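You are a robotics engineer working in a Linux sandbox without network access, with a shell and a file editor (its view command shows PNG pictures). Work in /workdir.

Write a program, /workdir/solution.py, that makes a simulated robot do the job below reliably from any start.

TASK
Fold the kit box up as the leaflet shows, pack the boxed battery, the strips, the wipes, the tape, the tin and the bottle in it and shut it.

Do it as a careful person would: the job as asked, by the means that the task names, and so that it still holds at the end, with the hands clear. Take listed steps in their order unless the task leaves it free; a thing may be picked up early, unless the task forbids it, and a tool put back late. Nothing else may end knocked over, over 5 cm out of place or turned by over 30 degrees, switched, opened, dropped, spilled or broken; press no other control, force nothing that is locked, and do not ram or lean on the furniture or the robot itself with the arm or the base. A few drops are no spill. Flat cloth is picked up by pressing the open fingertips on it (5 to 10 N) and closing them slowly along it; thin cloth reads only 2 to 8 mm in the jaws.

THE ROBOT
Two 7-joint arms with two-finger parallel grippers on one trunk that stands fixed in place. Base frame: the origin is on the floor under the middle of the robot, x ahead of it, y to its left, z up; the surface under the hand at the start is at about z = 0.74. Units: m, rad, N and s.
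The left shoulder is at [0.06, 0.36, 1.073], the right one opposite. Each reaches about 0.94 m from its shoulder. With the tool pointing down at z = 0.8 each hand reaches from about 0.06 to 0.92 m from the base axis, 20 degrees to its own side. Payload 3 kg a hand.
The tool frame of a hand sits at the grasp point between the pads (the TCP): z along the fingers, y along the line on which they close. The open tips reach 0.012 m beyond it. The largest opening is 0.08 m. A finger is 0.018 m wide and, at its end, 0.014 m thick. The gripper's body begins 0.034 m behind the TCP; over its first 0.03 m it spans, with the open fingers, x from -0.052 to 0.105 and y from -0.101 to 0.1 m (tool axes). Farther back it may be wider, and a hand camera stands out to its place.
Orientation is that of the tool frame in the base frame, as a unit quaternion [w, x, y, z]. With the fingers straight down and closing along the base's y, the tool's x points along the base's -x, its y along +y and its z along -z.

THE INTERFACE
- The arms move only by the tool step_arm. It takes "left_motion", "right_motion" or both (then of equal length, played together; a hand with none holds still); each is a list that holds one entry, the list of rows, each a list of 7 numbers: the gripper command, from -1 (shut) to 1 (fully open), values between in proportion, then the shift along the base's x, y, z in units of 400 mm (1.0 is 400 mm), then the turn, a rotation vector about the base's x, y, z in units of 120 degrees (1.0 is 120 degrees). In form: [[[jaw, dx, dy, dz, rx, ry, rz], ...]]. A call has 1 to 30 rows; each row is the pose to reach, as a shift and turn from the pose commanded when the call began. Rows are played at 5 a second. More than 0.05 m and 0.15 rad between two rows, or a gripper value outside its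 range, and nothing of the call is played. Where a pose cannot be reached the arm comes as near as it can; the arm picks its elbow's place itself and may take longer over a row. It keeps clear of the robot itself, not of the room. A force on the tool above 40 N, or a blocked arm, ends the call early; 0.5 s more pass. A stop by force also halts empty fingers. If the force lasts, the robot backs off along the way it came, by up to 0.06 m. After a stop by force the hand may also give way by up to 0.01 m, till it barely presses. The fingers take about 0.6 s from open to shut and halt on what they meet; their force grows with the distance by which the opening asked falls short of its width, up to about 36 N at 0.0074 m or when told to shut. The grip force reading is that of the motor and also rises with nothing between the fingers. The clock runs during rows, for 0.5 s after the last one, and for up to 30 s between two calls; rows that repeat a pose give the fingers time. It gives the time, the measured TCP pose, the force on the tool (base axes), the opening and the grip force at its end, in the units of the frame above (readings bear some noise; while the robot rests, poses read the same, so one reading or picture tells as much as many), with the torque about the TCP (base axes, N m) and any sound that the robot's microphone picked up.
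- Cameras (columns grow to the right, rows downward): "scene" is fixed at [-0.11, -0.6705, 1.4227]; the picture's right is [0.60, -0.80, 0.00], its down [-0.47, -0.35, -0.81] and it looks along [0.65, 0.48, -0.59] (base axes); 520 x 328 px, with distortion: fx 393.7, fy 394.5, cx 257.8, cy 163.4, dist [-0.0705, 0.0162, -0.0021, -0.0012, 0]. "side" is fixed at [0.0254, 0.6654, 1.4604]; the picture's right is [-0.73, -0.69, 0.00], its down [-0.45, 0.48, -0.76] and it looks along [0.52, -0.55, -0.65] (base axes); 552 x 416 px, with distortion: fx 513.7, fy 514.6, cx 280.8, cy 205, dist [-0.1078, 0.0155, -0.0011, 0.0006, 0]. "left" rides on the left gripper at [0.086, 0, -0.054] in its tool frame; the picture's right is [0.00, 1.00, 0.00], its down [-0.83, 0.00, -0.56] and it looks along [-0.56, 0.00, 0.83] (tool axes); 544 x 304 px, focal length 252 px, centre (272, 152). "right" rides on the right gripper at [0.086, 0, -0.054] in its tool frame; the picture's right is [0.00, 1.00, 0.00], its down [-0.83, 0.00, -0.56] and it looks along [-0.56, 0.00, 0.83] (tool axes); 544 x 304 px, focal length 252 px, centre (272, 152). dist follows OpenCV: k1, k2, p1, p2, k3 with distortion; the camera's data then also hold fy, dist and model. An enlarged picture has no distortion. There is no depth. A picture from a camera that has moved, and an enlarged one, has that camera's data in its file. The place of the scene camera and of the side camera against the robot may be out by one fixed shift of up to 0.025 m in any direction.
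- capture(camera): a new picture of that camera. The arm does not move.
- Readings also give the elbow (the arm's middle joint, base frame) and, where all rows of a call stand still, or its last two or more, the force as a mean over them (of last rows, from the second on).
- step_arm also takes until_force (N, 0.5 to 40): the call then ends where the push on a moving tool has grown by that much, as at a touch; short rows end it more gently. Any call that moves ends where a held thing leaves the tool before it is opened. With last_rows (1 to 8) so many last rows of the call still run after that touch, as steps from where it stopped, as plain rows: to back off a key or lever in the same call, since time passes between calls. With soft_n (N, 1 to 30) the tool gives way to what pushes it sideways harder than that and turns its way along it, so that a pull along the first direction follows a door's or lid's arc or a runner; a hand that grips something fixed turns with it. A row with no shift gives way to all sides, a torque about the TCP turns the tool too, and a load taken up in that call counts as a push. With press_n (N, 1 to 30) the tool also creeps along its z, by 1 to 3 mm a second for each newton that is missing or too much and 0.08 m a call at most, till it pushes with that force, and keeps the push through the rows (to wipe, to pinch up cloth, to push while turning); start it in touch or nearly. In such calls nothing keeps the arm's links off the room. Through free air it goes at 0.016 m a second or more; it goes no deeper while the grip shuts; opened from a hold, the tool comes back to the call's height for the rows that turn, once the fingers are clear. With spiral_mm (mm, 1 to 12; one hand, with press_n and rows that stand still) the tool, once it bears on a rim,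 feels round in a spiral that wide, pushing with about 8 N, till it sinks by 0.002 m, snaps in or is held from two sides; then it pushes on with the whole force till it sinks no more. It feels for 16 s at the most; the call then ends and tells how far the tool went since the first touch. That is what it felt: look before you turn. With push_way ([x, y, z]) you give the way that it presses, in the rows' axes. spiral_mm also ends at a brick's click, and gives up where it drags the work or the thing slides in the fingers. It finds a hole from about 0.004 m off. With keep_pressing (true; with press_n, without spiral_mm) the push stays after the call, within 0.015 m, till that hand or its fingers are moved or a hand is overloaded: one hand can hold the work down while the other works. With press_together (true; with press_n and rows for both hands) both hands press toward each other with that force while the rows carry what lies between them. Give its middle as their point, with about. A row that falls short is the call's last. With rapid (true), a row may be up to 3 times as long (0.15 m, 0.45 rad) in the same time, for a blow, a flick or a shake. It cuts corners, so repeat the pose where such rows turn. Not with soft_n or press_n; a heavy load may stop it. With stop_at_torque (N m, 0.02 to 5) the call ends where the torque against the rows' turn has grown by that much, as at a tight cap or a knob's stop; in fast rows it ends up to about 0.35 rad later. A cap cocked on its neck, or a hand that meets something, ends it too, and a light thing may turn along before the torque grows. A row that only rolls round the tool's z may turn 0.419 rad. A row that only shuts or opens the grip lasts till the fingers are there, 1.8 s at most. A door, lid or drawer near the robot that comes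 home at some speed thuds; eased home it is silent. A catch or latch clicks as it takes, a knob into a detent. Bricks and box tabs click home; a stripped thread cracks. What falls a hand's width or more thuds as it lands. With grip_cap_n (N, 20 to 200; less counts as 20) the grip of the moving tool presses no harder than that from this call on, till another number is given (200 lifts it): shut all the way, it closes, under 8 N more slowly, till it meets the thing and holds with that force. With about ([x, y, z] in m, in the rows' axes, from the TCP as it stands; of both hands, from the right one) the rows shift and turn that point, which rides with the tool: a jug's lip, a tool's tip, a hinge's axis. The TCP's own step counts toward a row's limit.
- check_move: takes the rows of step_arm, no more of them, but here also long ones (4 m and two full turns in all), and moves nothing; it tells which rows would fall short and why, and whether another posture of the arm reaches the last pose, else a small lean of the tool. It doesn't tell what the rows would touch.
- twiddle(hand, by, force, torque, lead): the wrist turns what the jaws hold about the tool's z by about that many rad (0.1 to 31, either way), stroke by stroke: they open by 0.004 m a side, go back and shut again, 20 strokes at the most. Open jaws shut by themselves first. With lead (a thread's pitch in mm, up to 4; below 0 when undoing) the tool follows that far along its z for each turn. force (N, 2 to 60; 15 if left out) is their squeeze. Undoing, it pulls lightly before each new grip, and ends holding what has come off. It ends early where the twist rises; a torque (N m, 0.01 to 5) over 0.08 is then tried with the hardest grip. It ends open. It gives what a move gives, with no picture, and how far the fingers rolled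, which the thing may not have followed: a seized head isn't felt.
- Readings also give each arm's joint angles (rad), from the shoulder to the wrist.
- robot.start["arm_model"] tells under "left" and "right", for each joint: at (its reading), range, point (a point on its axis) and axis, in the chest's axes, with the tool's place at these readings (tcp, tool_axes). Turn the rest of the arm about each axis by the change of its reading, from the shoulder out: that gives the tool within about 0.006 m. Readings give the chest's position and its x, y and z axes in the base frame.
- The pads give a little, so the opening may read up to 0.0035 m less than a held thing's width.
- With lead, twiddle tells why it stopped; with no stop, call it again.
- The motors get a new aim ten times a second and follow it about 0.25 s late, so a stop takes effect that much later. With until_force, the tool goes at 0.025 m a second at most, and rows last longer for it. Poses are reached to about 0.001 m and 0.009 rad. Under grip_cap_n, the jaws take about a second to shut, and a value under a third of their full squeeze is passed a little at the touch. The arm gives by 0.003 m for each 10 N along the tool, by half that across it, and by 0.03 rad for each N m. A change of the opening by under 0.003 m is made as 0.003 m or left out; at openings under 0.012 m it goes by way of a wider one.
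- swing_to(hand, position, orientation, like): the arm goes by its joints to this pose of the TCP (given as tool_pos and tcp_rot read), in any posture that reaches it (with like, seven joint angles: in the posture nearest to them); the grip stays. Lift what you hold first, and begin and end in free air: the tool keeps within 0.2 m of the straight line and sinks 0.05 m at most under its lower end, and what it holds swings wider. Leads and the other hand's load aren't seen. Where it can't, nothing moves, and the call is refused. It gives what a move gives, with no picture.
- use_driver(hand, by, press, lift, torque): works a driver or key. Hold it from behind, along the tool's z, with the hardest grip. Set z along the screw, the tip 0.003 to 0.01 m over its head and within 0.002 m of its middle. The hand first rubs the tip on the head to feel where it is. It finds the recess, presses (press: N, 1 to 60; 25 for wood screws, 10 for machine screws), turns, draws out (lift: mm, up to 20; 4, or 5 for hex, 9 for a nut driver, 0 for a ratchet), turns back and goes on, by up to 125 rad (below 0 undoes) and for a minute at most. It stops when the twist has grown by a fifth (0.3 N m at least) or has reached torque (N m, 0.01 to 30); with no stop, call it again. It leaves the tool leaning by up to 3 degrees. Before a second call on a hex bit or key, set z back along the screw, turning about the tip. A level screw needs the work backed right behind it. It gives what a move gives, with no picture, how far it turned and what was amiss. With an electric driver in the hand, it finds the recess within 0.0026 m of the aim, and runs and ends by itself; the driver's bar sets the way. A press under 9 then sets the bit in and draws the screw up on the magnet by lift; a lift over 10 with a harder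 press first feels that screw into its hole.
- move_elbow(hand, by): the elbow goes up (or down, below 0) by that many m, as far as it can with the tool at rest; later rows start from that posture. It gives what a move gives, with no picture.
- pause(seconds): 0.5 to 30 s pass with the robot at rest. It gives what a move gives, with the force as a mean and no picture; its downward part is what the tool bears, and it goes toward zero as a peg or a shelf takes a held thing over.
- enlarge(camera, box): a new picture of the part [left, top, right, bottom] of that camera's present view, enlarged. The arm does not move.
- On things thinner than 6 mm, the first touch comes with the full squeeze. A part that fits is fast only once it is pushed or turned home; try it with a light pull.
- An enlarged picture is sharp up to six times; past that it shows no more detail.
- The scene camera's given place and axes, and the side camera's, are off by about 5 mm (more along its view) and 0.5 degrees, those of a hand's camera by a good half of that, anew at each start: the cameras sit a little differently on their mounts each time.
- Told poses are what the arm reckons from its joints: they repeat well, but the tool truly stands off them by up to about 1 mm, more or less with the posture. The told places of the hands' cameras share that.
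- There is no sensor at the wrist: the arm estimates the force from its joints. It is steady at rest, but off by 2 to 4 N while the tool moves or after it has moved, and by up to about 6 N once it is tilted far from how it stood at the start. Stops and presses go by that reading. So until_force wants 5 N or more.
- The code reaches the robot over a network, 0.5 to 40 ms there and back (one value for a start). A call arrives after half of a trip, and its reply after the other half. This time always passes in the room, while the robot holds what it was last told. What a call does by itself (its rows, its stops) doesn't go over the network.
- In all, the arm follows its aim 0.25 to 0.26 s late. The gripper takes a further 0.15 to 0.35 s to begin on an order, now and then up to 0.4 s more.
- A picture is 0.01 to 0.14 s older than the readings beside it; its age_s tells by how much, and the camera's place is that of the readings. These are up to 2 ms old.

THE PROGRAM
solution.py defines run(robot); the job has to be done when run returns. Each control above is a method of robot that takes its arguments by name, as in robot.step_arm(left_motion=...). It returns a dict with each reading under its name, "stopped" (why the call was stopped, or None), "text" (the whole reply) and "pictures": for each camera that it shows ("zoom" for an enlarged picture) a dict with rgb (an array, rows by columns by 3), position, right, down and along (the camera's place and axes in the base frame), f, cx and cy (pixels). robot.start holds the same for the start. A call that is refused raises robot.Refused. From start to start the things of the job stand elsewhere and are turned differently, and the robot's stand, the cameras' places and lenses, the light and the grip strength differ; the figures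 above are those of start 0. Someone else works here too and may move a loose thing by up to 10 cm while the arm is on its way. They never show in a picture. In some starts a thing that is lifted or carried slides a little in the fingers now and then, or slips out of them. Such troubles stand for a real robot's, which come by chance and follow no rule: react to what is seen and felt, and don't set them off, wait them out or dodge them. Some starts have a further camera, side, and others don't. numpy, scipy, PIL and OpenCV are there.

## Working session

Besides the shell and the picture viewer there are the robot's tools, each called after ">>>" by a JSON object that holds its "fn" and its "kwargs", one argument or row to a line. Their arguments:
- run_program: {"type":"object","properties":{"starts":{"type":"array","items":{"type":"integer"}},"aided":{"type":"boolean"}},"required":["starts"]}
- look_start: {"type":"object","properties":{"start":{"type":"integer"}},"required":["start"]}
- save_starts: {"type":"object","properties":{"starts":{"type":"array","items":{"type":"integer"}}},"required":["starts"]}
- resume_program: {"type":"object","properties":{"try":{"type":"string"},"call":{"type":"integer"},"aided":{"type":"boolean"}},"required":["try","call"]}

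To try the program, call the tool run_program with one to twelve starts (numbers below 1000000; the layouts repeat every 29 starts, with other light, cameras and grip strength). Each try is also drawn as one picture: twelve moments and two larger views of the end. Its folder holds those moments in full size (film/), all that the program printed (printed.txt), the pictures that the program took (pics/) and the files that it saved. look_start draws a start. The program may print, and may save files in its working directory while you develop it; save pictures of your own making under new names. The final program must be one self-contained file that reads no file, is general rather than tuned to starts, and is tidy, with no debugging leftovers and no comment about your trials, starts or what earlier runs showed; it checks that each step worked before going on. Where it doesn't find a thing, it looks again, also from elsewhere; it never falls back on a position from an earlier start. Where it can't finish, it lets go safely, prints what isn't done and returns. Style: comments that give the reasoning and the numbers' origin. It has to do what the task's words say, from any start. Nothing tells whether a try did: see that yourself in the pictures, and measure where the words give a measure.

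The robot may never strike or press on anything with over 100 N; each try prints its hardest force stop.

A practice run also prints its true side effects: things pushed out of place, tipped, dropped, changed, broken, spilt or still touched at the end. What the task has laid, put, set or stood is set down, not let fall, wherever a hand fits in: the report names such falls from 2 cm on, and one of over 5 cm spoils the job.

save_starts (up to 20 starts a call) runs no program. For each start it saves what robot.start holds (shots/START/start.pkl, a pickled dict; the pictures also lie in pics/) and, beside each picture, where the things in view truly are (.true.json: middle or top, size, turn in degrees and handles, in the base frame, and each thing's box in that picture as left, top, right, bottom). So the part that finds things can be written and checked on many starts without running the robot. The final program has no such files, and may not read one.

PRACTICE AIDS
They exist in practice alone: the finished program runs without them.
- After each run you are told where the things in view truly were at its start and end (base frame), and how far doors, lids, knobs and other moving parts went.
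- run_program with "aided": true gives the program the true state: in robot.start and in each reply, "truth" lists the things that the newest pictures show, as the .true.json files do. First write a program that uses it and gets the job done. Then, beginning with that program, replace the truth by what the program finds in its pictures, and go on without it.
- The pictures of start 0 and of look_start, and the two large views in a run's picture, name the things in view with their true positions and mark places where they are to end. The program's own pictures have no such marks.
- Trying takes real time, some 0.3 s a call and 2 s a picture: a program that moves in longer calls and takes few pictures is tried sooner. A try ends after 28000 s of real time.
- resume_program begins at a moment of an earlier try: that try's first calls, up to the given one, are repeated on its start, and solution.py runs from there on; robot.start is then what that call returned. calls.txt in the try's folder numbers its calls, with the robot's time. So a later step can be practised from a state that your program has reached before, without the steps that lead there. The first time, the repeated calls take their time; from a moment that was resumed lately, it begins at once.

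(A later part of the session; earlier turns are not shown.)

>>> {"fn": "run_program", "kwargs": {
  "starts": [2001,2002,2003,2004,2005,2006,2007,2008,2009,2010,2011,2012],
  "aided": false
}}

```text
start 2001: the program ran to its end; ended at 1025 s after 548 calls; force stops 0; side effects: none; picture: runs/089_start2001/film.png
truly, at the start (base frame, m): kit box middle [0.446, -0.032, 0.741], turned -158.0 degrees; boxed battery middle [0.569, 0.376, 0.748], turned -137.0 degrees; kit box inside top [0.446, -0.034, 0.743], turned -158.0 degrees; strips middle [0.537, -0.457, 0.748], turned -13.0 degrees; wipes middle [0.529, 0.225, 0.749], turned -56.0 degrees; tape middle [0.355, -0.427, 0.75], turned -60.0 degrees; tin middle [0.647, 0.205, 0.749], turned 153.0 degrees; bottle middle [0.628, -0.455, 0.749], turned -126.0 degrees; kit box lid flap middle [0.569, -0.336, 0.741], turned to 0.0 degrees (shut 90.0, open 0.0); kit box left front ear middle [0.524, 0.124, 0.741], turned to -0.0 degrees (shut 90.0, open 0.0); kit box lid middle [0.53, -0.239, 0.741], turned to 0.0 degrees (shut 90.0, open 0.0); kit box left side middle [0.568, 0.018, 0.741], turned to 0.0 degrees (shut 90.0, open 0.0); kit box left lid wing middle [0.643, -0.196, 0.741], turned to 0.0 degrees (shut 90.0, open 0.0); kit box right lid wing middle [0.418, -0.288, 0.741], turned to 0.0 degrees (shut 90.0, open 0.0); kit box front wall middle [0.403, 0.074, 0.741], turned to -0.0 degrees (shut 90.0, open 0.0); kit box wall top middle [0.392, 0.1, 0.741], turned to -0.0 degrees (shut 90.0, open 0.0)
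truly, at the end (base frame, m): kit box middle [0.455, 0.096, 0.741], turned -179.0 degrees; boxed battery middle [0.494, 0.121, 0.751], turned -179.0 degrees; kit box inside top [0.455, 0.094, 0.743], turned -179.0 degrees; strips middle [0.461, 0.055, 0.751], turned 91.0 degrees; wipes middle [0.402, 0.089, 0.752], turned 1.0 degrees; tape middle [0.402, 0.14, 0.753], turned 38.0 degrees; tin middle [0.401, 0.039, 0.752], turned 64.0 degrees; bottle middle [0.517, 0.058, 0.752], turned -89.0 degrees; kit box wall top middle [0.454, 0.182, 0.792], turned to 88.9 degrees (shut 90.0, open 0.0); kit box right front ear middle [0.376, 0.18, 0.767], turned to 89.6 degrees (shut 90.0, open 0.0); kit box lid flap middle [0.454, 0.173, 0.773], turned to 88.0 degrees (shut 90.0, open 0.0); kit box front wall middle [0.454, 0.185, 0.767], turned to 89.4 degrees (shut 90.0, open 0.0); kit box inner wall middle [0.454, 0.178, 0.767], turned to 90.3 degrees (shut 90.0, open 0.0); kit box right lid wing middle [0.356, 0.091, 0.773], turned to 96.3 degrees (shut 90.0, open 0.0); kit box lid middle [0.456, 0.089, 0.792], turned to 91.6 degrees (shut 90.0, open 0.0); kit box right side middle [0.349, 0.094, 0.767], turned to 89.2 degrees (shut 90.0, open 0.0)
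truly, parts that move: kit box lid flap turns from 90 (shut) to 0 (open) degrees: 0 at the start, 0 to 127.1 on the way, 88 at the end; kit box left front ear turns from 90 (shut) to 0 (open) degrees: -0 at the start, -22.7 to 151.3 on the way, 89.6 at the end; kit box lid turns from 90 (shut) to 0 (open) degrees: 0 at the start, -0.1 to 91.6 on the way, 91.6 at the end; kit box left side turns from 90 (shut) to 0 (open) degrees: 0 at the start, 0 to 144.4 on the way, 89.2 at the end; kit box left lid wing turns from 90 (shut) to 0 (open) degrees: 0 at the start, 0 to 160.2 on the way, 94.3 at the end; kit box right lid wing turns from 90 (shut) to 0 (open) degrees: 0 at the start, 0 to 163.7 on the way, 96.3 at the end; kit box front wall turns from 90 (shut) to 0 (open) degrees: -0 at the start, -0.9 to 90.7 on the way, 89.4 at the end; kit box wall top turns from 90 (shut) to 0 (open) degrees: -0 at the start, -0.3 to 97.9 on the way, 88.9 at the end
battery, attempt 1: stopped in row 2 (left hand): the held thing left the tool; the commanded pose is now the measured one
tape, attempt 1: stopped in row 5 (right hand): the held thing left the tool; the commanded pose is now the measured one
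The box is folded, packed and shut.

start 2002: the program ran to its end; ended at 952 s after 512 calls; force stops 0; side effects: none; picture: runs/089_start2002/film.png
truly, at the start (base frame, m): kit box middle [0.546, 0.026, 0.741], turned 169.0 degrees; boxed battery middle [0.576, 0.389, 0.748], turned -81.0 degrees; kit box inside top [0.546, 0.024, 0.743], turned 169.0 degrees; strips middle [0.54, -0.396, 0.748], turned -115.0 degrees; wipes middle [0.757, 0.302, 0.749], turned -137.0 degrees; tape middle [0.548, -0.486, 0.75], turned 85.0 degrees; tin middle [0.516, 0.276, 0.749], turned -23.0 degrees; bottle middle [0.671, -0.427, 0.749], turned -97.0 degrees; kit box lid middle [0.504, -0.193, 0.741], turned to 0.0 degrees (shut 90.0, open 0.0); kit box lid flap middle [0.485, -0.296, 0.741], turned to 0.0 degrees (shut 90.0, open 0.0); kit box right lid wing middle [0.384, -0.174, 0.741], turned to 0.0 degrees (shut 90.0, open 0.0); kit box inner wall middle [0.578, 0.193, 0.741], turned to -0.0 degrees (shut 90.0, open 0.0); kit box wall top middle [0.573, 0.166, 0.741], turned to -0.0 degrees (shut 90.0, open 0.0); kit box right front ear middle [0.439, 0.163, 0.741], turned to -0.0 degrees (shut 90.0, open 0.0); kit box back wall middle [0.525, -0.086, 0.741], turned to -0.0 degrees (shut 90.0, open 0.0); kit box front wall middle [0.568, 0.138, 0.741], turned to -0.0 degrees (shut 90.0, open 0.0)
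truly, at the end (base frame, m): kit box middle [0.527, 0.034, 0.741], turned 175.0 degrees; boxed battery middle [0.569, 0.054, 0.751], turned -5.0 degrees; kit box inside top [0.527, 0.032, 0.743], turned 175.0 degrees; strips middle [0.528, -0.008, 0.751], turned -95.0 degrees; wipes middle [0.475, 0.031, 0.752], turned 175.0 degrees; tape middle [0.478, 0.085, 0.753], turned 171.0 degrees; tin middle [0.468, -0.019, 0.752], turned -118.0 degrees; kit box wall top middle [0.534, 0.119, 0.792], turned to 88.4 degrees (shut 90.0, open 0.0); kit box right front ear middle [0.457, 0.126, 0.767], turned to 89.6 degrees (shut 90.0, open 0.0); kit box lid flap middle [0.534, 0.111, 0.775], turned to 88.5 degrees (shut 90.0, open 0.0); kit box right lid wing middle [0.427, 0.039, 0.774], turned to 96.2 degrees (shut 90.0, open 0.0); kit box front wall middle [0.535, 0.123, 0.767], turned to 89.4 degrees (shut 90.0, open 0.0); kit box inner wall middle [0.534, 0.116, 0.767], turned to 90.8 degrees (shut 90.0, open 0.0); kit box lid middle [0.526, 0.027, 0.794], turned to 91.0 degrees (shut 90.0, open 0.0); kit box right side middle [0.42, 0.043, 0.767], turned to 89.2 degrees (shut 90.0, open 0.0); kit box right back ear middle [0.441, -0.044, 0.767], turned to 91.5 degrees (shut 90.0, open 0.0)
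truly, parts that move: kit box lid turns from 90 (shut) to 0 (open) degrees: 0 at the start, -0.8 to 91 on the way, 91 at the end; kit box lid flap turns from 90 (shut) to 0 (open) degrees: 0 at the start, 0 to 128.6 on the way, 88.5 at the end; kit box right lid wing turns from 90 (shut) to 0 (open) degrees: 0 at the start, -0.1 to 163.5 on the way, 96.2 at the end; kit box inner wall turns from 90 (shut) to 0 (open) degrees: -0 at the start, -2.9 to 109.2 on the way, 90.8 at the end; kit box wall top turns from 90 (shut) to 0 (open) degrees: -0 at the start, -0.3 to 98 on the way, 88.4 at the end; kit box right front ear turns from 90 (shut) to 0 (open) degrees: -0 at the start, -44.3 to 149.1 on the way, 89.6 at the end; kit box back wall turns from 90 (shut) to 0 (open) degrees: -0 at the start, -0.3 to 90.6 on the way, 87.6 at the end; kit box front wall turns from 90 (shut) to 0 (open) degrees: -0 at the start, -0.9 to 91.6 on the way, 89.4 at the end
The box is folded, packed and shut.

start 2003: the program ran to its end; ended at 946 s after 499 calls; force stops 0; side effects: none; picture: runs/089_start2003/film.png
truly, at the start (base frame, m): kit box middle [0.479, -0.077, 0.741], turned 162.0 degrees; boxed battery middle [0.479, 0.267, 0.748], turned -157.0 degrees; kit box inside top [0.478, -0.078, 0.743], turned 162.0 degrees; strips middle [0.676, -0.276, 0.748], turned 69.0 degrees; wipes middle [0.599, 0.196, 0.749], turned -37.0 degrees; tape middle [0.763, -0.325, 0.75], turned 142.0 degrees; tin middle [0.589, 0.323, 0.749], turned -177.0 degrees; bottle middle [0.476, -0.521, 0.749], turned 172.0 degrees; kit box inner wall middle [0.532, 0.085, 0.741], turned to -0.0 degrees (shut 90.0, open 0.0); kit box wall top middle [0.523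, 0.059, 0.741], turned to -0.0 degrees (shut 90.0, open 0.0); kit box front wall middle [0.514, 0.032, 0.741], turned to -0.0 degrees (shut 90.0, open 0.0); kit box right front ear middle [0.389, 0.073, 0.741], turned to -0.0 degrees (shut 90.0, open 0.0); kit box left lid wing middle [0.524, -0.33, 0.741], turned to 0.0 degrees (shut 90.0, open 0.0); kit box left front ear middle [0.639, -0.008, 0.741], turned to -0.0 degrees (shut 90.0, open 0.0); kit box left back ear middle [0.568, -0.226, 0.741], turned to 0.0 degrees (shut 90.0, open 0.0); kit box right side middle [0.354, -0.036, 0.741], turned to 0.0 degrees (shut 90.0, open 0.0)
truly, at the end (base frame, m): kit box middle [0.475, -0.022, 0.741], turned -170.0 degrees; boxed battery middle [0.507, 0.011, 0.751], turned -170.0 degrees; kit box inside top [0.475, -0.023, 0.743], turned -170.0 degrees; strips middle [0.485, -0.058, 0.751], turned 100.0 degrees; wipes middle [0.424, -0.036, 0.752], turned 9.0 degrees; tape middle [0.413, 0.018, 0.753], turned -118.0 degrees; tin middle [0.43, -0.085, 0.752], turned 103.0 degrees; bottle middle [0.538, -0.045, 0.752], turned -80.0 degrees; kit box wall top middle [0.46, 0.063, 0.792], turned to 88.7 degrees (shut 90.0, open 0.0); kit box right front ear middle [0.383, 0.049, 0.767], turned to 89.6 degrees (shut 90.0, open 0.0); kit box lid flap middle [0.461, 0.055, 0.773], turned to 88.0 degrees (shut 90.0, open 0.0); kit box right lid wing middle [0.377, -0.043, 0.773], turned to 95.7 degrees (shut 90.0, open 0.0); kit box front wall middle [0.459, 0.066, 0.767], turned to 89.4 degrees (shut 90.0, open 0.0); kit box inner wall middle [0.46, 0.059, 0.767], turned to 90.5 degrees (shut 90.0, open 0.0); kit box lid middle [0.476, -0.029, 0.792], turned to 91.7 degrees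 (shut 90.0, open 0.0); kit box right side middle [0.369, -0.04, 0.767], turned to 89.3 degrees (shut 90.0, open 0.0)
truly, parts that move: kit box inner wall turns from 90 (shut) to 0 (open) degrees: -0 at the start, -1.5 to 108 on the way, 90.5 at the end; kit box wall top turns from 90 (shut) to 0 (open) degrees: -0 at the start, -0.3 to 97.8 on the way, 88.7 at the end; kit box front wall turns from 90 (shut) to 0 (open) degrees: -0 at the start, -1.3 to 91.6 on the way, 89.4 at the end; kit box right front ear turns from 90 (shut) to 0 (open) degrees: -0 at the start, -41.3 to 150.6 on the way, 89.6 at the end; kit box left lid wing turns from 90 (shut) to 0 (open) degrees: 0 at the start, 0 to 160.3 on the way, 94.3 at the end; kit box left front ear turns from 90 (shut) to 0 (open) degrees: -0 at the start, -24.5 to 151.1 on the way, 89.6 at the end; kit box left back ear turns from 90 (shut) to 0 (open) degrees: 0 at the start, -9.5 to 155.5 on the way, 91 at the end; kit box right side turns from 90 (shut) to 0 (open) degrees: 0 at the start, -0.1 to 150 on the way, 89.3 at the end
The box is folded, packed and shut.

start 2004: the program ran to its end; ended at 976 s after 519 calls; force stops 0; side effects: none; picture: runs/089_start2004/film.png
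truly, at the start (base frame, m): kit box middle [0.602, 0.13, 0.741], turned 147.0 degrees; boxed battery middle [0.601, 0.416, 0.748], turned -96.0 degrees; kit box inside top [0.601, 0.129, 0.743], turned 147.0 degrees; strips middle [0.735, -0.381, 0.748], turned 11.0 degrees; wipes middle [0.689, 0.503, 0.749], turned -4.0 degrees; tape middle [0.646, -0.268, 0.75], turned 79.0 degrees; tin middle [0.724, 0.371, 0.749], turned 97.0 degrees; bottle middle [0.787, -0.267, 0.749], turned -139.0 degrees; kit box left lid wing middle [0.582, -0.126, 0.741], turned to 0.0 degrees (shut 90.0, open 0.0); kit box lid flap middle [0.425, -0.146, 0.741], turned to 0.0 degrees (shut 90.0, open 0.0); kit box lid middle [0.482, -0.058, 0.741], turned to -0.0 degrees (shut 90.0, open 0.0); kit box left back ear middle [0.651, -0.037, 0.741], turned to 0.0 degrees (shut 90.0, open 0.0); kit box back wall middle [0.54, 0.034, 0.741], turned to -0.0 degrees (shut 90.0, open 0.0); kit box left side middle [0.713, 0.059, 0.741], turned to 0.0 degrees (shut 90.0, open 0.0); kit box right lid wing middle [0.378, 0.005, 0.741], turned to 0.0 degrees (shut 90.0, open 0.0); red battery carton middle [0.703, -0.56, 0.799], turned -90.0 degrees
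truly, at the end (base frame, m): kit box middle [0.574, 0.083, 0.741], turned -180.0 degrees; boxed battery middle [0.614, 0.108, 0.751], turned -179.0 degrees; kit box inside top [0.574, 0.082, 0.743], turned -180.0 degrees; strips middle [0.578, 0.043, 0.751], turned 90.0 degrees; tape middle [0.519, 0.128, 0.753], turned 74.0 degrees; bottle middle [0.634, 0.046, 0.752], turned -90.0 degrees; kit box wall top middle [0.573, 0.169, 0.792], turned to 88.4 degrees (shut 90.0, open 0.0); kit box right front ear middle [0.496, 0.169, 0.767], turned to 89.6 degrees (shut 90.0, open 0.0); kit box lid flap middle [0.573, 0.161, 0.772], turned to 87.7 degrees (shut 90.0, open 0.0); kit box right lid wing middle [0.474, 0.079, 0.773], turned to 96.9 degrees (shut 90.0, open 0.0); kit box front wall middle [0.573, 0.173, 0.767], turned to 89.4 degrees (shut 90.0, open 0.0); kit box inner wall middle [0.573, 0.165, 0.767], turned to 90.8 degrees (shut 90.0, open 0.0); kit box lid middle [0.574, 0.076, 0.792], turned to 92.0 degrees (shut 90.0, open 0.0); kit box right side middle [0.467, 0.083, 0.767], turned to 89.4 degrees (shut 90.0, open 0.0); kit box right back ear middle [0.495, -0.002, 0.767], turned to 91.6 degrees (shut 90.0, open 0.0); kit box back wall middle [0.574, -0.007, 0.767], turned to 87.7 degrees (shut 90.0, open 0.0)
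truly, parts that move: kit box left lid wing turns from 90 (shut) to 0 (open) degrees: 0 at the start, -0.1 to 159.9 on the way, 94.1 at the end; kit box lid flap turns from 90 (shut) to 0 (open) degrees: 0 at the start, 0 to 128.2 on the way, 87.7 at the end; kit box lid turns from 90 (shut) to 0 (open) degrees: -0 at the start, -0.7 to 92 on the way, 92 at the end; kit box left back ear turns from 90 (shut) to 0 (open) degrees: 0 at the start, -7.8 to 157.3 on the way, 91.4 at the end; kit box back wall turns from 90 (shut) to 0 (open) degrees: -0 at the start, -0.6 to 90.6 on the way, 87.7 at the end; kit box left side turns from 90 (shut) to 0 (open) degrees: 0 at the start, 0 to 144.2 on the way, 89.2 at the end; kit box right lid wing turns from 90 (shut) to 0 (open) degrees: 0 at the start, -1 to 164.8 on the way, 96.9 at the end; kit box right side turns from 90 (shut) to 0 (open) degrees: 0 at the start, 0 to 149.7 on the way, 89.4 at the end
strips, attempt 1: the fingers have missed the strips
The box is folded, packed and shut.

start 2005: the program ran to its end; ended at 951 s after 502 calls; force stops 2, the hardest at 40 N; side effects: none; picture: runs/089_start2005/film.png
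truly, at the start (base frame, m): kit box middle [0.655, 0.051, 0.741], turned 31.0 degrees; boxed battery middle [0.612, 0.437, 0.748], turned -43.0 degrees; kit box inside top [0.654, 0.052, 0.743], turned 31.0 degrees; strips middle [0.799, -0.278, 0.748], turned -91.0 degrees; wipes middle [0.73, 0.357, 0.749], turned -114.0 degrees; tape middle [0.611, -0.301, 0.75], turned 176.0 degrees; tin middle [0.819, 0.348, 0.749], turned -170.0 degrees; bottle middle [0.569, -0.4, 0.749], turned 76.0 degrees; kit box lid middle [0.538, 0.241, 0.741], turned to -0.0 degrees (shut 90.0, open 0.0); kit box lid flap middle [0.484, 0.33, 0.741], turned to 0.0 degrees (shut 90.0, open 0.0); kit box left lid wing middle [0.433, 0.18, 0.741], turned to 0.0 degrees (shut 90.0, open 0.0); kit box back wall middle [0.595, 0.148, 0.741], turned to -0.0 degrees (shut 90.0, open 0.0); kit box right lid wing middle [0.64, 0.307, 0.741], turned to 0.0 degrees (shut 90.0, open 0.0); kit box left back ear middle [0.483, 0.079, 0.741], turned to 0.0 degrees (shut 90.0, open 0.0); kit box left front ear middle [0.603, -0.116, 0.741], turned to -0.0 degrees (shut 90.0, open 0.0); kit box right back ear middle [0.708, 0.216, 0.741], turned to 0.0 degrees (shut 90.0, open 0.0)
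truly, at the end (base frame, m): kit box middle [0.606, -0.068, 0.741], turned -5.0 degrees; boxed battery middle [0.644, -0.099, 0.751], turned -5.0 degrees; kit box inside top [0.606, -0.067, 0.743], turned -5.0 degrees; strips middle [0.613, -0.028, 0.751], turned -96.0 degrees; wipes middle [0.555, -0.057, 0.752], turned 175.0 degrees; tape middle [0.547, -0.108, 0.753], turned -99.0 degrees; tin middle [0.556, -0.009, 0.752], turned 94.0 degrees; bottle middle [0.668, -0.033, 0.752], turned 85.0 degrees; kit box wall top middle [0.598, -0.154, 0.792], turned to 88.1 degrees (shut 90.0, open 0.0); kit box left front ear middle [0.521, -0.147, 0.767], turned to 89.6 degrees (shut 90.0, open 0.0); kit box lid flap middle [0.599, -0.146, 0.773], turned to 88.0 degrees (shut 90.0, open 0.0); kit box left lid wing middle [0.506, -0.056, 0.773], turned to 95.6 degrees (shut 90.0, open 0.0); kit box front wall middle [0.598, -0.157, 0.767], turned to 89.4 degrees (shut 90.0, open 0.0); kit box inner wall middle [0.598, -0.15, 0.767], turned to 91.1 degrees (shut 90.0, open 0.0); kit box lid middle [0.606, -0.061, 0.793], turned to 91.6 degrees (shut 90.0, open 0.0); kit box left side middle [0.499, -0.059, 0.767], turned to 89.3 degrees (shut 90.0, open 0.0)
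truly, parts that move: kit box lid turns from 90 (shut) to 0 (open) degrees: -0 at the start, -0.8 to 91.6 on the way, 91.6 at the end; kit box lid flap turns from 90 (shut) to 0 (open) degrees: 0 at the start, 0 to 127.8 on the way, 88 at the end; kit box left lid wing turns from 90 (shut) to 0 (open) degrees: 0 at the start, -0.1 to 162.6 on the way, 95.6 at the end; kit box back wall turns from 90 (shut) to 0 (open) degrees: -0 at the start, -0.4 to 90.6 on the way, 87.7 at the end; kit box right lid wing turns from 90 (shut) to 0 (open) degrees: 0 at the start, 0 to 159.8 on the way, 94 at the end; kit box left back ear turns from 90 (shut) to 0 (open) degrees: 0 at the start, -15 to 157 on the way, 91.8 at the end; kit box left front ear turns from 90 (shut) to 0 (open) degrees: -0 at the start, -33.8 to 149.4 on the way, 89.6 at the end; kit box right back ear turns from 90 (shut) to 0 (open) degrees: 0 at the start, -5.9 to 156.4 on the way, 91.7 at the end
The box is folded, packed and shut.

start 2006: the program ran to its end; ended at 879 s after 461 calls; force stops 0; side effects: none; picture: runs/089_start2006/film.png
truly, at the start (base frame, m): kit box middle [0.491, -0.049, 0.741], turned 163.0 degrees; boxed battery middle [0.349, 0.221, 0.748], turned -80.0 degrees; kit box inside top [0.491, -0.05, 0.743], turned 163.0 degrees; strips middle [0.409, -0.486, 0.748], turned 70.0 degrees; wipes middle [0.472, 0.288, 0.749], turned 24.0 degrees; tape middle [0.439, -0.599, 0.75], turned 175.0 degrees; tin middle [0.61, 0.296, 0.749], turned 35.0 degrees; bottle middle [0.598, -0.411, 0.749], turned 167.0 degrees; kit box lid flap middle [0.396, -0.362, 0.741], turned to 0.0 degrees (shut 90.0, open 0.0); kit box left lid wing middle [0.541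, -0.301, 0.741], turned to 0.0 degrees (shut 90.0, open 0.0); kit box lid middle [0.426, -0.262, 0.741], turned to 0.0 degrees (shut 90.0, open 0.0); kit box inner wall middle [0.541, 0.115, 0.741], turned to -0.0 degrees (shut 90.0, open 0.0); kit box wall top middle [0.533, 0.088, 0.741], turned to -0.0 degrees (shut 90.0, open 0.0); kit box front wall middle [0.525, 0.061, 0.741], turned to -0.0 degrees (shut 90.0, open 0.0); kit box left back ear middle [0.584, -0.196, 0.741], turned to 0.0 degrees (shut 90.0, open 0.0); kit box left front ear middle [0.651, 0.023, 0.741], turned to -0.0 degrees (shut 90.0, open 0.0)
truly, at the end (base frame, m): kit box middle [0.456, -0.019, 0.741], turned -173.0 degrees; boxed battery middle [0.495, 0.013, 0.751], turned 7.0 degrees; kit box inside top [0.456, -0.02, 0.743], turned -173.0 degrees; strips middle [0.463, -0.055, 0.751], turned 98.0 degrees; wipes middle [0.403, -0.029, 0.752], turned 7.0 degrees; tape middle [0.395, 0.026, 0.753], turned -88.0 degrees; tin middle [0.407, -0.081, 0.752], turned -49.0 degrees; bottle middle [0.518, -0.046, 0.752], turned -82.0 degrees; kit box wall top middle [0.446, 0.067, 0.792], turned to 87.7 degrees (shut 90.0, open 0.0); kit box right front ear middle [0.369, 0.058, 0.767], turned to 89.6 degrees (shut 90.0, open 0.0); kit box lid flap middle [0.447, 0.059, 0.772], turned to 88.1 degrees (shut 90.0, open 0.0); kit box right lid wing middle [0.357, -0.034, 0.773], turned to 95.3 degrees (shut 90.0, open 0.0); kit box front wall middle [0.445, 0.07, 0.767], turned to 89.4 degrees (shut 90.0, open 0.0); kit box inner wall middle [0.446, 0.063, 0.767], turned to 91.4 degrees (shut 90.0, open 0.0); kit box right side middle [0.35, -0.031, 0.767], turned to 89.2 degrees (shut 90.0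, open 0.0); kit box lid middle [0.457, -0.025, 0.792], turned to 91.6 degrees (shut 90.0, open 0.0)
truly, parts that move: kit box lid flap turns from 90 (shut) to 0 (open) degrees: 0 at the start, 0 to 125.2 on the way, 88.1 at the end; kit box left lid wing turns from 90 (shut) to 0 (open) degrees: 0 at the start, 0 to 160 on the way, 94.1 at the end; kit box lid turns from 90 (shut) to 0 (open) degrees: 0 at the start, -0.1 to 91.6 on the way, 91.6 at the end; kit box inner wall turns from 90 (shut) to 0 (open) degrees: -0 at the start, -1.5 to 109.4 on the way, 91.4 at the end; kit box wall top turns from 90 (shut) to 0 (open) degrees: -0 at the start, -0.2 to 97.9 on the way, 87.7 at the end; kit box front wall turns from 90 (shut) to 0 (open) degrees: -0 at the start, -3.5 to 91.2 on the way, 89.4 at the end; kit box left back ear turns from 90 (shut) to 0 (open) degrees: 0 at the start, -9.1 to 154.4 on the way, 89.5 at the end; kit box left front ear turns from 90 (shut) to 0 (open) degrees: -0 at the start, -24.1 to 151 on the way, 89.6 at the end
The box is folded, packed and shut.

start 2007: the program ran to its end; ended at 616 s after 357 calls; force stops 1, the hardest at 40 N; side effects: none; picture: runs/089_start2007/film.png
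truly, at the start (base frame, m): kit box middle [0.384, 0.058, 0.741], turned -173.0 degrees; boxed battery middle [0.395, 0.381, 0.748], turned 59.0 degrees; kit box inside top [0.385, 0.056, 0.743], turned -173.0 degrees; strips middle [0.531, -0.32, 0.748], turned -177.0 degrees; wipes middle [0.555, 0.391, 0.749], turned -144.0 degrees; tape middle [0.284, -0.386, 0.75], turned -44.0 degrees; tin middle [0.615, 0.3, 0.749], turned -176.0 degrees; bottle middle [0.575, -0.405, 0.749], turned -44.0 degrees; box leaflet middle [0.721, -0.103, 0.873], turned -97.0 degrees; kit box left front ear middle [0.502, 0.187, 0.741], turned to -0.0 degrees (shut 90.0, open 0.0); kit box left lid wing middle [0.531, -0.153, 0.741], turned to 0.0 degrees (shut 90.0, open 0.0); kit box left side middle [0.515, 0.073, 0.741], turned to 0.0 degrees (shut 90.0, open 0.0); kit box wall top middle [0.368, 0.2, 0.741], turned to -0.0 degrees (shut 90.0, open 0.0); kit box inner wall middle [0.365, 0.227, 0.741], turned to -0.0 degrees (shut 90.0, open 0.0); kit box front wall middle [0.371, 0.172, 0.741], turned to -0.0 degrees (shut 90.0, open 0.0); kit box lid flap middle [0.422, -0.268, 0.741], turned to 0.0 degrees (shut 90.0, open 0.0)
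truly, at the end (base frame, m): kit box middle [0.38, 0.187, 0.742], turned 177.0 degrees; boxed battery middle [0.395, 0.381, 0.748], turned 59.0 degrees; kit box inside top [0.38, 0.186, 0.743], turned 177.0 degrees; strips middle [0.531, -0.32, 0.748], turned -177.0 degrees; wipes middle [0.555, 0.391, 0.749], turned -144.0 degrees; tape middle [0.284, -0.386, 0.75], turned -44.0 degrees; tin middle [0.615, 0.3, 0.749], turned -176.0 degrees; bottle middle [0.575, -0.405, 0.749], turned -44.0 degrees; kit box lid flap middle [0.363, -0.129, 0.76], turned to 62.0 degrees (shut 90.0, open 0.0); kit box lid middle [0.368, -0.036, 0.741], turned to 0.1 degrees (shut 90.0, open 0.0); kit box right back ear middle [0.297, 0.105, 0.767], turned to 88.3 degrees (shut 90.0, open 0.0); kit box back wall middle [0.374, 0.073, 0.742], turned to -0.1 degrees (shut 90.0, open 0.0); kit box left back ear middle [0.454, 0.097, 0.767], turned to 87.7 degrees (shut 90.0, open 0.0); kit box right lid wing middle [0.247, -0.033, 0.742], turned to 1.4 degrees (shut 90.0, open 0.0); kit box left lid wing middle [0.489, -0.045, 0.742], turned to 0.2 degrees (shut 90.0, open 0.0); kit box right side middle [0.273, 0.193, 0.767], turned to 89.2 degrees (shut 90.0, open 0.0)
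truly, parts that move: kit box left front ear turns from 90 (shut) to 0 (open) degrees: -0 at the start, -22.3 to 150.6 on the way, 89.6 at the end; kit box left lid wing turns from 90 (shut) to 0 (open) degrees: 0 at the start, 0 to 0.2 on the way, 0.2 at the end; kit box left side turns from 90 (shut) to 0 (open) degrees: 0 at the start, 0 to 144.2 on the way, 89.2 at the end; kit box wall top turns from 90 (shut) to 0 (open) degrees: -0 at the start, -0.3 to 97.8 on the way, 90.3 at the end; kit box inner wall turns from 90 (shut) to 0 (open) degrees: -0 at the start, -3 to 102.6 on the way, 88.9 at the end; kit box front wall turns from 90 (shut) to 0 (open) degrees: -0 at the start, -0.6 to 91.2 on the way, 89.4 at the end; kit box lid flap turns from 90 (shut) to 0 (open) degrees: 0 at the start, 0 to 120.8 on the way, 62 at the end; kit box lid turns from 90 (shut) to 0 (open) degrees: 0 at the start, -0.1 to 1.4 on the way, 0.1 at the end
flap, attempt 1: stopped in row 1 (left hand): the arm was blocked (hand on something outside); the commanded pose is now the measured one
flap, attempt 2: stopped in row 21 (left hand): the arm was blocked (hand on something outside); the commanded pose is now the measured one
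flap, attempt 3: stopped in row 5 (left hand): the arm was blocked (hand on something outside); the commanded pose is now the measured one
flap, attempt 4: out of reach
flap, attempt 5: out of reach
flap, attempt 6: out of reach
Not done: flap, near wing, far wing, back, battery, strips, wipes, tape, tin, bottle, count, lid

start 2008: the program ran to its end; ended at 965 s after 518 calls; force stops 2, the hardest at 40 N; side effects: none; picture: runs/089_start2008/film.png
truly, at the start (base frame, m): kit box middle [0.634, -0.064, 0.741], turned 12.0 degrees; boxed battery middle [0.499, 0.341, 0.748], turned -179.0 degrees; kit box inside top [0.633, -0.062, 0.743], turned 12.0 degrees; strips middle [0.649, -0.42, 0.748], turned -175.0 degrees; wipes middle [0.85, 0.395, 0.749], turned -130.0 degrees; tape middle [0.473, -0.42, 0.75], turned 83.0 degrees; tin middle [0.625, 0.399, 0.749], turned 147.0 degrees; bottle middle [0.508, -0.31, 0.749], turned 119.0 degrees; kit box lid flap middle [0.567, 0.257, 0.741], turned to 0.0 degrees (shut 90.0, open 0.0); kit box lid middle [0.588, 0.155, 0.741], turned to 0.0 degrees (shut 90.0, open 0.0); kit box left front ear middle [0.528, -0.203, 0.741], turned to -0.0 degrees (shut 90.0, open 0.0); kit box left lid wing middle [0.469, 0.133, 0.741], turned to 0.0 degrees (shut 90.0, open 0.0); kit box inner wall middle [0.669, -0.231, 0.741], turned to -0.0 degrees (shut 90.0, open 0.0); kit box wall top middle [0.663, -0.204, 0.741], turned to -0.0 degrees (shut 90.0, open 0.0); kit box front wall middle [0.657, -0.176, 0.741], turned to -0.0 degrees (shut 90.0, open 0.0); kit box right lid wing middle [0.706, 0.183, 0.741], turned to 0.0 degrees (shut 90.0, open 0.0)
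truly, at the end (base frame, m): kit box middle [0.553, -0.054, 0.741], turned -4.0 degrees; boxed battery middle [0.59, -0.084, 0.751], turned 176.0 degrees; kit box inside top [0.553, -0.052, 0.743], turned -4.0 degrees; strips middle [0.558, -0.015, 0.751], turned -94.0 degrees; wipes middle [0.501, -0.046, 0.752], turned 176.0 degrees; tape middle [0.494, -0.097, 0.753], turned 169.0 degrees; tin middle [0.501, 0.001, 0.752], turned 53.0 degrees; bottle middle [0.613, -0.015, 0.752], turned -94.0 degrees; kit box wall top middle [0.547, -0.14, 0.792], turned to 88.5 degrees (shut 90.0, open 0.0); kit box left front ear middle [0.469, -0.134, 0.767], turned to 89.6 degrees (shut 90.0, open 0.0); kit box lid flap middle [0.547, -0.132, 0.773], turned to 88.0 degrees (shut 90.0, open 0.0); kit box left lid wing middle [0.453, -0.044, 0.773], turned to 95.5 degrees (shut 90.0, open 0.0); kit box front wall middle [0.546, -0.143, 0.767], turned to 89.4 degrees (shut 90.0, open 0.0); kit box inner wall middle [0.547, -0.136, 0.767], turned to 90.6 degrees (shut 90.0, open 0.0); kit box lid middle [0.553, -0.047, 0.792], turned to 91.6 degrees (shut 90.0, open 0.0); kit box left side middle [0.446, -0.047, 0.767], turned to 89.2 degrees (shut 90.0, open 0.0)
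truly, parts that move: kit box lid flap turns from 90 (shut) to 0 (open) degrees: 0 at the start, 0 to 126.7 on the way, 88 at the end; kit box lid turns from 90 (shut) to 0 (open) degrees: 0 at the start, -0.1 to 91.6 on the way, 91.6 at the end; kit box left front ear turns from 90 (shut) to 0 (open) degrees: -0 at the start, -38 to 152.6 on the way, 89.6 at the end; kit box left lid wing turns from 90 (shut) to 0 (open) degrees: 0 at the start, -0.1 to 162.6 on the way, 95.5 at the end; kit box inner wall turns from 90 (shut) to 0 (open) degrees: -0 at the start, -3.3 to 109.6 on the way, 90.6 at the end; kit box wall top turns from 90 (shut) to 0 (open) degrees: -0 at the start, -0.3 to 97.9 on the way, 88.5 at the end; kit box front wall turns from 90 (shut) to 0 (open) degrees: -0 at the start, -2.5 to 92 on the way, 89.4 at the end; kit box right lid wing turns from 90 (shut) to 0 (open) degrees: 0 at the start, -0.1 to 160 on the way, 94.2 at the end
The box is folded, packed and shut.

start 2009: the program ran to its end; ended at 938 s after 505 calls; force stops 0; side effects: none; picture: runs/089_start2009/film.png
truly, at the start (base frame, m): kit box middle [0.549, 0.063, 0.741], turned 160.0 degrees; boxed battery middle [0.433, 0.407, 0.748], turned -141.0 degrees; kit box inside top [0.548, 0.061, 0.743], turned 160.0 degrees; strips middle [0.693, -0.464, 0.748], turned 87.0 degrees; wipes middle [0.812, 0.311, 0.749], turned -90.0 degrees; tape middle [0.525, -0.369, 0.75], turned 156.0 degrees; tin middle [0.378, 0.248, 0.749], turned -166.0 degrees; bottle middle [0.757, -0.341, 0.749], turned 87.0 degrees; kit box left lid wing middle [0.585, -0.192, 0.741], turned to 0.0 degrees (shut 90.0, open 0.0); kit box lid middle [0.472, -0.147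, 0.741], turned to 0.0 degrees (shut 90.0, open 0.0); kit box left back ear middle [0.633, -0.089, 0.741], turned to 0.0 degrees (shut 90.0, open 0.0); kit box lid flap middle [0.436, -0.245, 0.741], turned to 0.0 degrees (shut 90.0, open 0.0); kit box back wall middle [0.509, -0.045, 0.741], turned to -0.0 degrees (shut 90.0, open 0.0); kit box right front ear middle [0.464, 0.216, 0.741], turned to -0.0 degrees (shut 90.0, open 0.0); kit box front wall middle [0.588, 0.17, 0.741], turned to -0.0 degrees (shut 90.0, open 0.0); kit box wall top middle [0.597, 0.197, 0.741], turned to -0.0 degrees (shut 90.0, open 0.0)
truly, at the end (base frame, m): kit box middle [0.512, 0.052, 0.741], turned -179.0 degrees; boxed battery middle [0.55, 0.076, 0.751], turned -179.0 degrees; kit box inside top [0.512, 0.05, 0.743], turned -179.0 degrees; strips middle [0.516, 0.01, 0.751], turned 90.0 degrees; wipes middle [0.462, 0.045, 0.752], turned 1.0 degrees; tape middle [0.457, 0.097, 0.753], turned -114.0 degrees; tin middle [0.457, -0.005, 0.752], turned 120.0 degrees; bottle middle [0.571, 0.013, 0.752], turned -90.0 degrees; kit box wall top middle [0.511, 0.138, 0.792], turned to 89.3 degrees (shut 90.0, open 0.0); kit box right front ear middle [0.433, 0.137, 0.767], turned to 89.6 degrees (shut 90.0, open 0.0); kit box lid flap middle [0.511, 0.13, 0.775], turned to 88.5 degrees (shut 90.0, open 0.0); kit box right lid wing middle [0.412, 0.048, 0.774], turned to 95.8 degrees (shut 90.0, open 0.0); kit box front wall middle [0.511, 0.141, 0.767], turned to 89.4 degrees (shut 90.0, open 0.0); kit box inner wall middle [0.511, 0.134, 0.767], turned to 89.9 degrees (shut 90.0, open 0.0); kit box lid middle [0.512, 0.045, 0.793], turned to 91.1 degrees (shut 90.0, open 0.0);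 kit box right side middle [0.405, 0.051, 0.767], turned to 89.2 degrees (shut 90.0, open 0.0)
truly, parts that move: kit box left lid wing turns from 90 (shut) to 0 (open) degrees: 0 at the start, 0 to 160.2 on the way, 94.3 at the end; kit box lid turns from 90 (shut) to 0 (open) degrees: 0 at the start, -0.6 to 91.1 on the way, 91.1 at the end; kit box left back ear turns from 90 (shut) to 0 (open) degrees: 0 at the start, -7.4 to 158 on the way, 91.7 at the end; kit box lid flap turns from 90 (shut) to 0 (open) degrees: 0 at the start, 0 to 126.1 on the way, 88.5 at the end; kit box back wall turns from 90 (shut) to 0 (open) degrees: -0 at the start, -1.2 to 90.6 on the way, 87.6 at the end; kit box right front ear turns from 90 (shut) to 0 (open) degrees: -0 at the start, -36.8 to 151.4 on the way, 89.6 at the end; kit box front wall turns from 90 (shut) to 0 (open) degrees: -0 at the start, -0.1 to 91.6 on the way, 89.4 at the end; kit box wall top turns from 90 (shut) to 0 (open) degrees: -0 at the start, -0.3 to 98 on the way, 89.3 at the end
far wing, attempt 1: the far wing did not come up
The box is folded, packed and shut.

start 2010: the program ran to its end; ended at 958 s after 516 calls; force stops 0; side effects: none; picture: runs/089_start2010/film.png
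truly, at the start (base frame, m): kit box middle [0.557, -0.045, 0.741], turned 175.0 degrees; boxed battery middle [0.563, 0.337, 0.748], turned -74.0 degrees; kit box inside top [0.557, -0.047, 0.743], turned 175.0 degrees; strips middle [0.58, -0.508, 0.748], turned 83.0 degrees; wipes middle [0.436, 0.257, 0.749], turned -98.0 degrees; tape middle [0.468, -0.432, 0.75], turned 93.0 degrees; tin middle [0.694, 0.17, 0.749], turned 101.0 degrees; bottle middle [0.5, -0.552, 0.749], turned 30.0 degrees; kit box lid flap middle [0.529, -0.372, 0.741], turned to 0.0 degrees (shut 90.0, open 0.0); kit box lid middle [0.538, -0.268, 0.741], turned to 0.0 degrees (shut 90.0, open 0.0); kit box right lid wing middle [0.417, -0.261, 0.741], turned to 0.0 degrees (shut 90.0, open 0.0); kit box inner wall middle [0.572, 0.124, 0.741], turned to -0.0 degrees (shut 90.0, open 0.0); kit box wall top middle [0.57, 0.097, 0.741], turned to -0.0 degrees (shut 90.0, open 0.0); kit box left lid wing middle [0.659, -0.282, 0.741], turned to 0.0 degrees (shut 90.0, open 0.0); kit box front wall middle [0.567, 0.068, 0.741], turned to -0.0 degrees (shut 90.0, open 0.0); kit box back wall middle [0.547, -0.159, 0.741], turned to -0.0 degrees (shut 90.0, open 0.0)
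truly, at the end (base frame, m): kit box middle [0.516, 0.022, 0.741], turned -171.0 degrees; boxed battery middle [0.552, 0.051, 0.751], turned 9.0 degrees; kit box inside top [0.516, 0.02, 0.743], turned -171.0 degrees; strips middle [0.526, -0.017, 0.751], turned 99.0 degrees; wipes middle [0.465, 0.008, 0.752], turned -171.0 degrees; tape middle [0.455, 0.06, 0.753], turned -163.0 degrees; bottle middle [0.579, -0.006, 0.752], turned 99.0 degrees; kit box wall top middle [0.503, 0.107, 0.792], turned to 88.7 degrees (shut 90.0, open 0.0); kit box right front ear middle [0.426, 0.095, 0.767], turned to 89.6 degrees (shut 90.0, open 0.0); kit box lid flap middle [0.504, 0.099, 0.774], turned to 88.2 degrees (shut 90.0, open 0.0); kit box right lid wing middle [0.417, 0.003, 0.774], turned to 96.0 degrees (shut 90.0, open 0.0); kit box front wall middle [0.502, 0.11, 0.767], turned to 89.4 degrees (shut 90.0, open 0.0); kit box inner wall middle [0.503, 0.103, 0.767], turned to 90.5 degrees (shut 90.0, open 0.0); kit box lid middle [0.517, 0.015, 0.793], turned to 91.3 degrees (shut 90.0, open 0.0); kit box right side middle [0.41, 0.006, 0.767], turned to 89.2 degrees (shut 90.0, open 0.0); kit box right back ear middle [0.45, -0.074, 0.767], turned to 91.8 degrees (shut 90.0, open 0.0)
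truly, parts that move: kit box lid flap turns from 90 (shut) to 0 (open) degrees: 0 at the start, 0 to 128.7 on the way, 88.2 at the end; kit box lid turns from 90 (shut) to 0 (open) degrees: 0 at the start, -0.8 to 91.3 on the way, 91.3 at the end; kit box right lid wing turns from 90 (shut) to 0 (open) degrees: 0 at the start, -0.1 to 163.3 on the way, 96 at the end; kit box inner wall turns from 90 (shut) to 0 (open) degrees: -0 at the start, -3.6 to 103.5 on the way, 90.5 at the end; kit box wall top turns from 90 (shut) to 0 (open) degrees: -0 at the start, -0.1 to 97.7 on the way, 88.7 at the end; kit box left lid wing turns from 90 (shut) to 0 (open) degrees: 0 at the start, 0 to 159.6 on the way, 93.8 at the end; kit box front wall turns from 90 (shut) to 0 (open) degrees: -0 at the start, -3.7 to 91.9 on the way, 89.4 at the end; kit box back wall turns from 90 (shut) to 0 (open) degrees: -0 at the start, -1.7 to 90.6 on the way, 87.7 at the end
strips, attempt 1: stopped in row 7 (right hand): the held thing left the tool; the commanded pose is now the measured one
The box is folded, packed and shut.

start 2011: the program ran to its end; ended at 1065 s after 576 calls; force stops 0; side effects: none; picture: runs/089_start2011/film.png
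truly, at the start (base frame, m): kit box middle [0.471, -0.076, 0.741], turned -174.0 degrees; boxed battery middle [0.339, 0.248, 0.748], turned 20.0 degrees; kit box inside top [0.471, -0.078, 0.743], turned -174.0 degrees; strips middle [0.426, -0.597, 0.748], turned 134.0 degrees; wipes middle [0.453, 0.233, 0.749], turned 148.0 degrees; tape middle [0.448, -0.504, 0.75], turned -108.0 degrees; tin middle [0.605, 0.198, 0.749], turned 109.0 degrees; bottle middle [0.571, -0.525, 0.749], turned -150.0 degrees; kit box left front ear middle [0.589, 0.053, 0.741], turned to -0.0 degrees (shut 90.0, open 0.0); kit box left side middle [0.601, -0.062, 0.741], turned to 0.0 degrees (shut 90.0, open 0.0); kit box right lid wing middle [0.375, -0.315, 0.741], turned to 0.0 degrees (shut 90.0, open 0.0); box leaflet middle [0.786, -0.123, 0.873], turned -76.0 degrees; kit box lid flap middle [0.507, -0.402, 0.741], turned to 0.0 degrees (shut 90.0, open 0.0); kit box lid middle [0.495, -0.298, 0.741], turned to 0.0 degrees (shut 90.0, open 0.0); kit box front wall middle [0.458, 0.037, 0.741], turned to -0.0 degrees (shut 90.0, open 0.0); kit box wall top middle [0.455, 0.066, 0.741], turned to -0.0 degrees (shut 90.0, open 0.0)
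truly, at the end (base frame, m): kit box middle [0.493, 0.025, 0.741], turned -176.0 degrees; boxed battery middle [0.529, 0.054, 0.751], turned 4.0 degrees; kit box inside top [0.493, 0.024, 0.743], turned -176.0 degrees; strips middle [0.5, -0.013, 0.751], turned -86.0 degrees; wipes middle [0.441, 0.016, 0.752], turned -176.0 degrees; tape middle [0.435, 0.07, 0.753], turned -14.0 degrees; bottle middle [0.554, -0.006, 0.752], turned -85.0 degrees; kit box wall top middle [0.486, 0.111, 0.792], turned to 89.3 degrees (shut 90.0, open 0.0); kit box right front ear middle [0.409, 0.105, 0.767], turned to 89.6 degrees (shut 90.0, open 0.0); kit box lid flap middle [0.487, 0.103, 0.774], turned to 88.2 degrees (shut 90.0, open 0.0); kit box right lid wing middle [0.394, 0.014, 0.774], turned to 96.9 degrees (shut 90.0, open 0.0); kit box front wall middle [0.486, 0.114, 0.767], turned to 89.4 degrees (shut 90.0, open 0.0); kit box inner wall middle [0.487, 0.107, 0.767], turned to 89.9 degrees (shut 90.0, open 0.0); kit box lid middle [0.493, 0.018, 0.793], turned to 91.4 degrees (shut 90.0, open 0.0); kit box right side middle [0.386, 0.017, 0.767], turned to 89.3 degrees (shut 90.0, open 0.0); kit box right back ear middle [0.421, -0.065, 0.767], turned to 91.9 degrees (shut 90.0, open 0.0)
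truly, parts that move: kit box left front ear turns from 90 (shut) to 0 (open) degrees: -0 at the start, -26.2 to 150.5 on the way, 89.6 at the end; kit box left side turns from 90 (shut) to 0 (open) degrees: 0 at the start, 0 to 145.7 on the way, 89.2 at the end; kit box right lid wing turns from 90 (shut) to 0 (open) degrees: 0 at the start, 0 to 164.7 on the way, 96.9 at the end; kit box lid flap turns from 90 (shut) to 0 (open) degrees: 0 at the start, 0 to 129.6 on the way, 88.2 at the end; kit box lid turns from 90 (shut) to 0 (open) degrees: 0 at the start, -0.1 to 91.4 on the way, 91.4 at the end; kit box front wall turns from 90 (shut) to 0 (open) degrees: -0 at the start, -0.6 to 91 on the way, 89.4 at the end; kit box wall top turns from 90 (shut) to 0 (open) degrees: -0 at the start, -0.3 to 97.6 on the way, 89.3 at the end; kit box right back ear turns from 90 (shut) to 0 (open) degrees: 0 at the start, -49.1 to 159.9 on the way, 91.9 at the end
near wing, attempt 1: out of reach
The box is folded, packed and shut.

start 2012: the program ran to its end; ended at 926 s after 498 calls; force stops 1, the hardest at 42 N; side effects: none; picture: runs/089_start2012/film.png
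truly, at the start (base frame, m): kit box middle [0.483, 0.124, 0.741], turned 178.0 degrees; boxed battery middle [0.723, 0.428, 0.748], turned -13.0 degrees; kit box inside top [0.483, 0.122, 0.743], turned 178.0 degrees; strips middle [0.671, -0.378, 0.748], turned 90.0 degrees; wipes middle [0.601, 0.38, 0.749], turned 157.0 degrees; tape middle [0.579, -0.272, 0.75], turned -169.0 degrees; tin middle [0.461, 0.417, 0.749], turned -79.0 degrees; bottle middle [0.393, -0.352, 0.749], turned 70.0 degrees; kit box inner wall middle [0.488, 0.294, 0.741], turned to -0.0 degrees (shut 90.0, open 0.0); kit box wall top middle [0.487, 0.266, 0.741], turned to -0.0 degrees (shut 90.0, open 0.0); kit box front wall middle [0.486, 0.238, 0.741], turned to -0.0 degrees (shut 90.0, open 0.0); kit box left front ear middle [0.618, 0.235, 0.741], turned to -0.0 degrees (shut 90.0, open 0.0); kit box left lid wing middle [0.598, -0.106, 0.741], turned to 0.0 degrees (shut 90.0, open 0.0); kit box left side middle [0.615, 0.12, 0.741], turned to 0.0 degrees (shut 90.0, open 0.0); kit box right front ear middle [0.355, 0.242, 0.741], turned to -0.0 degrees (shut 90.0, open 0.0); kit box lid flap middle [0.474, -0.204, 0.741], turned to 0.0 degrees (shut 90.0, open 0.0)
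truly, at the end (base frame, m): kit box middle [0.477, 0.119, 0.741], turned 178.0 degrees; boxed battery middle [0.519, 0.139, 0.751], turned -3.0 degrees; kit box inside top [0.477, 0.117, 0.743], turned 178.0 degrees; strips middle [0.48, 0.076, 0.751], turned 88.0 degrees; wipes middle [0.425, 0.113, 0.752], turned 178.0 degrees; tape middle [0.424, 0.168, 0.753], turned -75.0 degrees; tin middle [0.421, 0.062, 0.752], turned -172.0 degrees; bottle middle [0.535, 0.076, 0.752], turned 88.0 degrees; kit box wall top middle [0.48, 0.205, 0.792], turned to 88.8 degrees (shut 90.0, open 0.0); kit box right front ear middle [0.402, 0.207, 0.767], turned to 89.6 degrees (shut 90.0, open 0.0); kit box lid flap middle [0.479, 0.196, 0.774], turned to 88.3 degrees (shut 90.0, open 0.0); kit box right lid wing middle [0.377, 0.118, 0.774], turned to 96.2 degrees (shut 90.0, open 0.0); kit box front wall middle [0.48, 0.208, 0.767], turned to 89.4 degrees (shut 90.0, open 0.0); kit box inner wall middle [0.479, 0.201, 0.767], turned to 90.4 degrees (shut 90.0, open 0.0); kit box lid middle [0.477, 0.112, 0.793], turned to 91.3 degrees (shut 90.0, open 0.0); kit box right side middle [0.37, 0.122, 0.767], turned to 89.2 degrees (shut 90.0, open 0.0)
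truly, parts that move: kit box inner wall turns from 90 (shut) to 0 (open) degrees: -0 at the start, -3.1 to 107.3 on the way, 90.4 at the end; kit box wall top turns from 90 (shut) to 0 (open) degrees: -0 at the start, -0.3 to 97.9 on the way, 88.8 at the end; kit box front wall turns from 90 (shut) to 0 (open) degrees: -0 at the start, -1 to 91.4 on the way, 89.4 at the end; kit box left front ear turns from 90 (shut) to 0 (open) degrees: -0 at the start, -24.4 to 148.6 on the way, 89.6 at the end; kit box left lid wing turns from 90 (shut) to 0 (open) degrees: 0 at the start, 0 to 159.9 on the way, 94 at the end; kit box left side turns from 90 (shut) to 0 (open) degrees: 0 at the start, 0 to 145 on the way, 89.2 at the end; kit box right front ear turns from 90 (shut) to 0 (open) degrees: -0 at the start, -43.2 to 148.3 on the way, 89.6 at the end; kit box lid flap turns from 90 (shut) to 0 (open) degrees: 0 at the start, 0 to 128.2 on the way, 88.3 at the end
front, attempt 1: stopped in row 24 (left hand): the force on the tool passed its limit at 42 N (the readings are from after the stop); the commanded pose is now the measured one
The box is folded, packed and shut.
```

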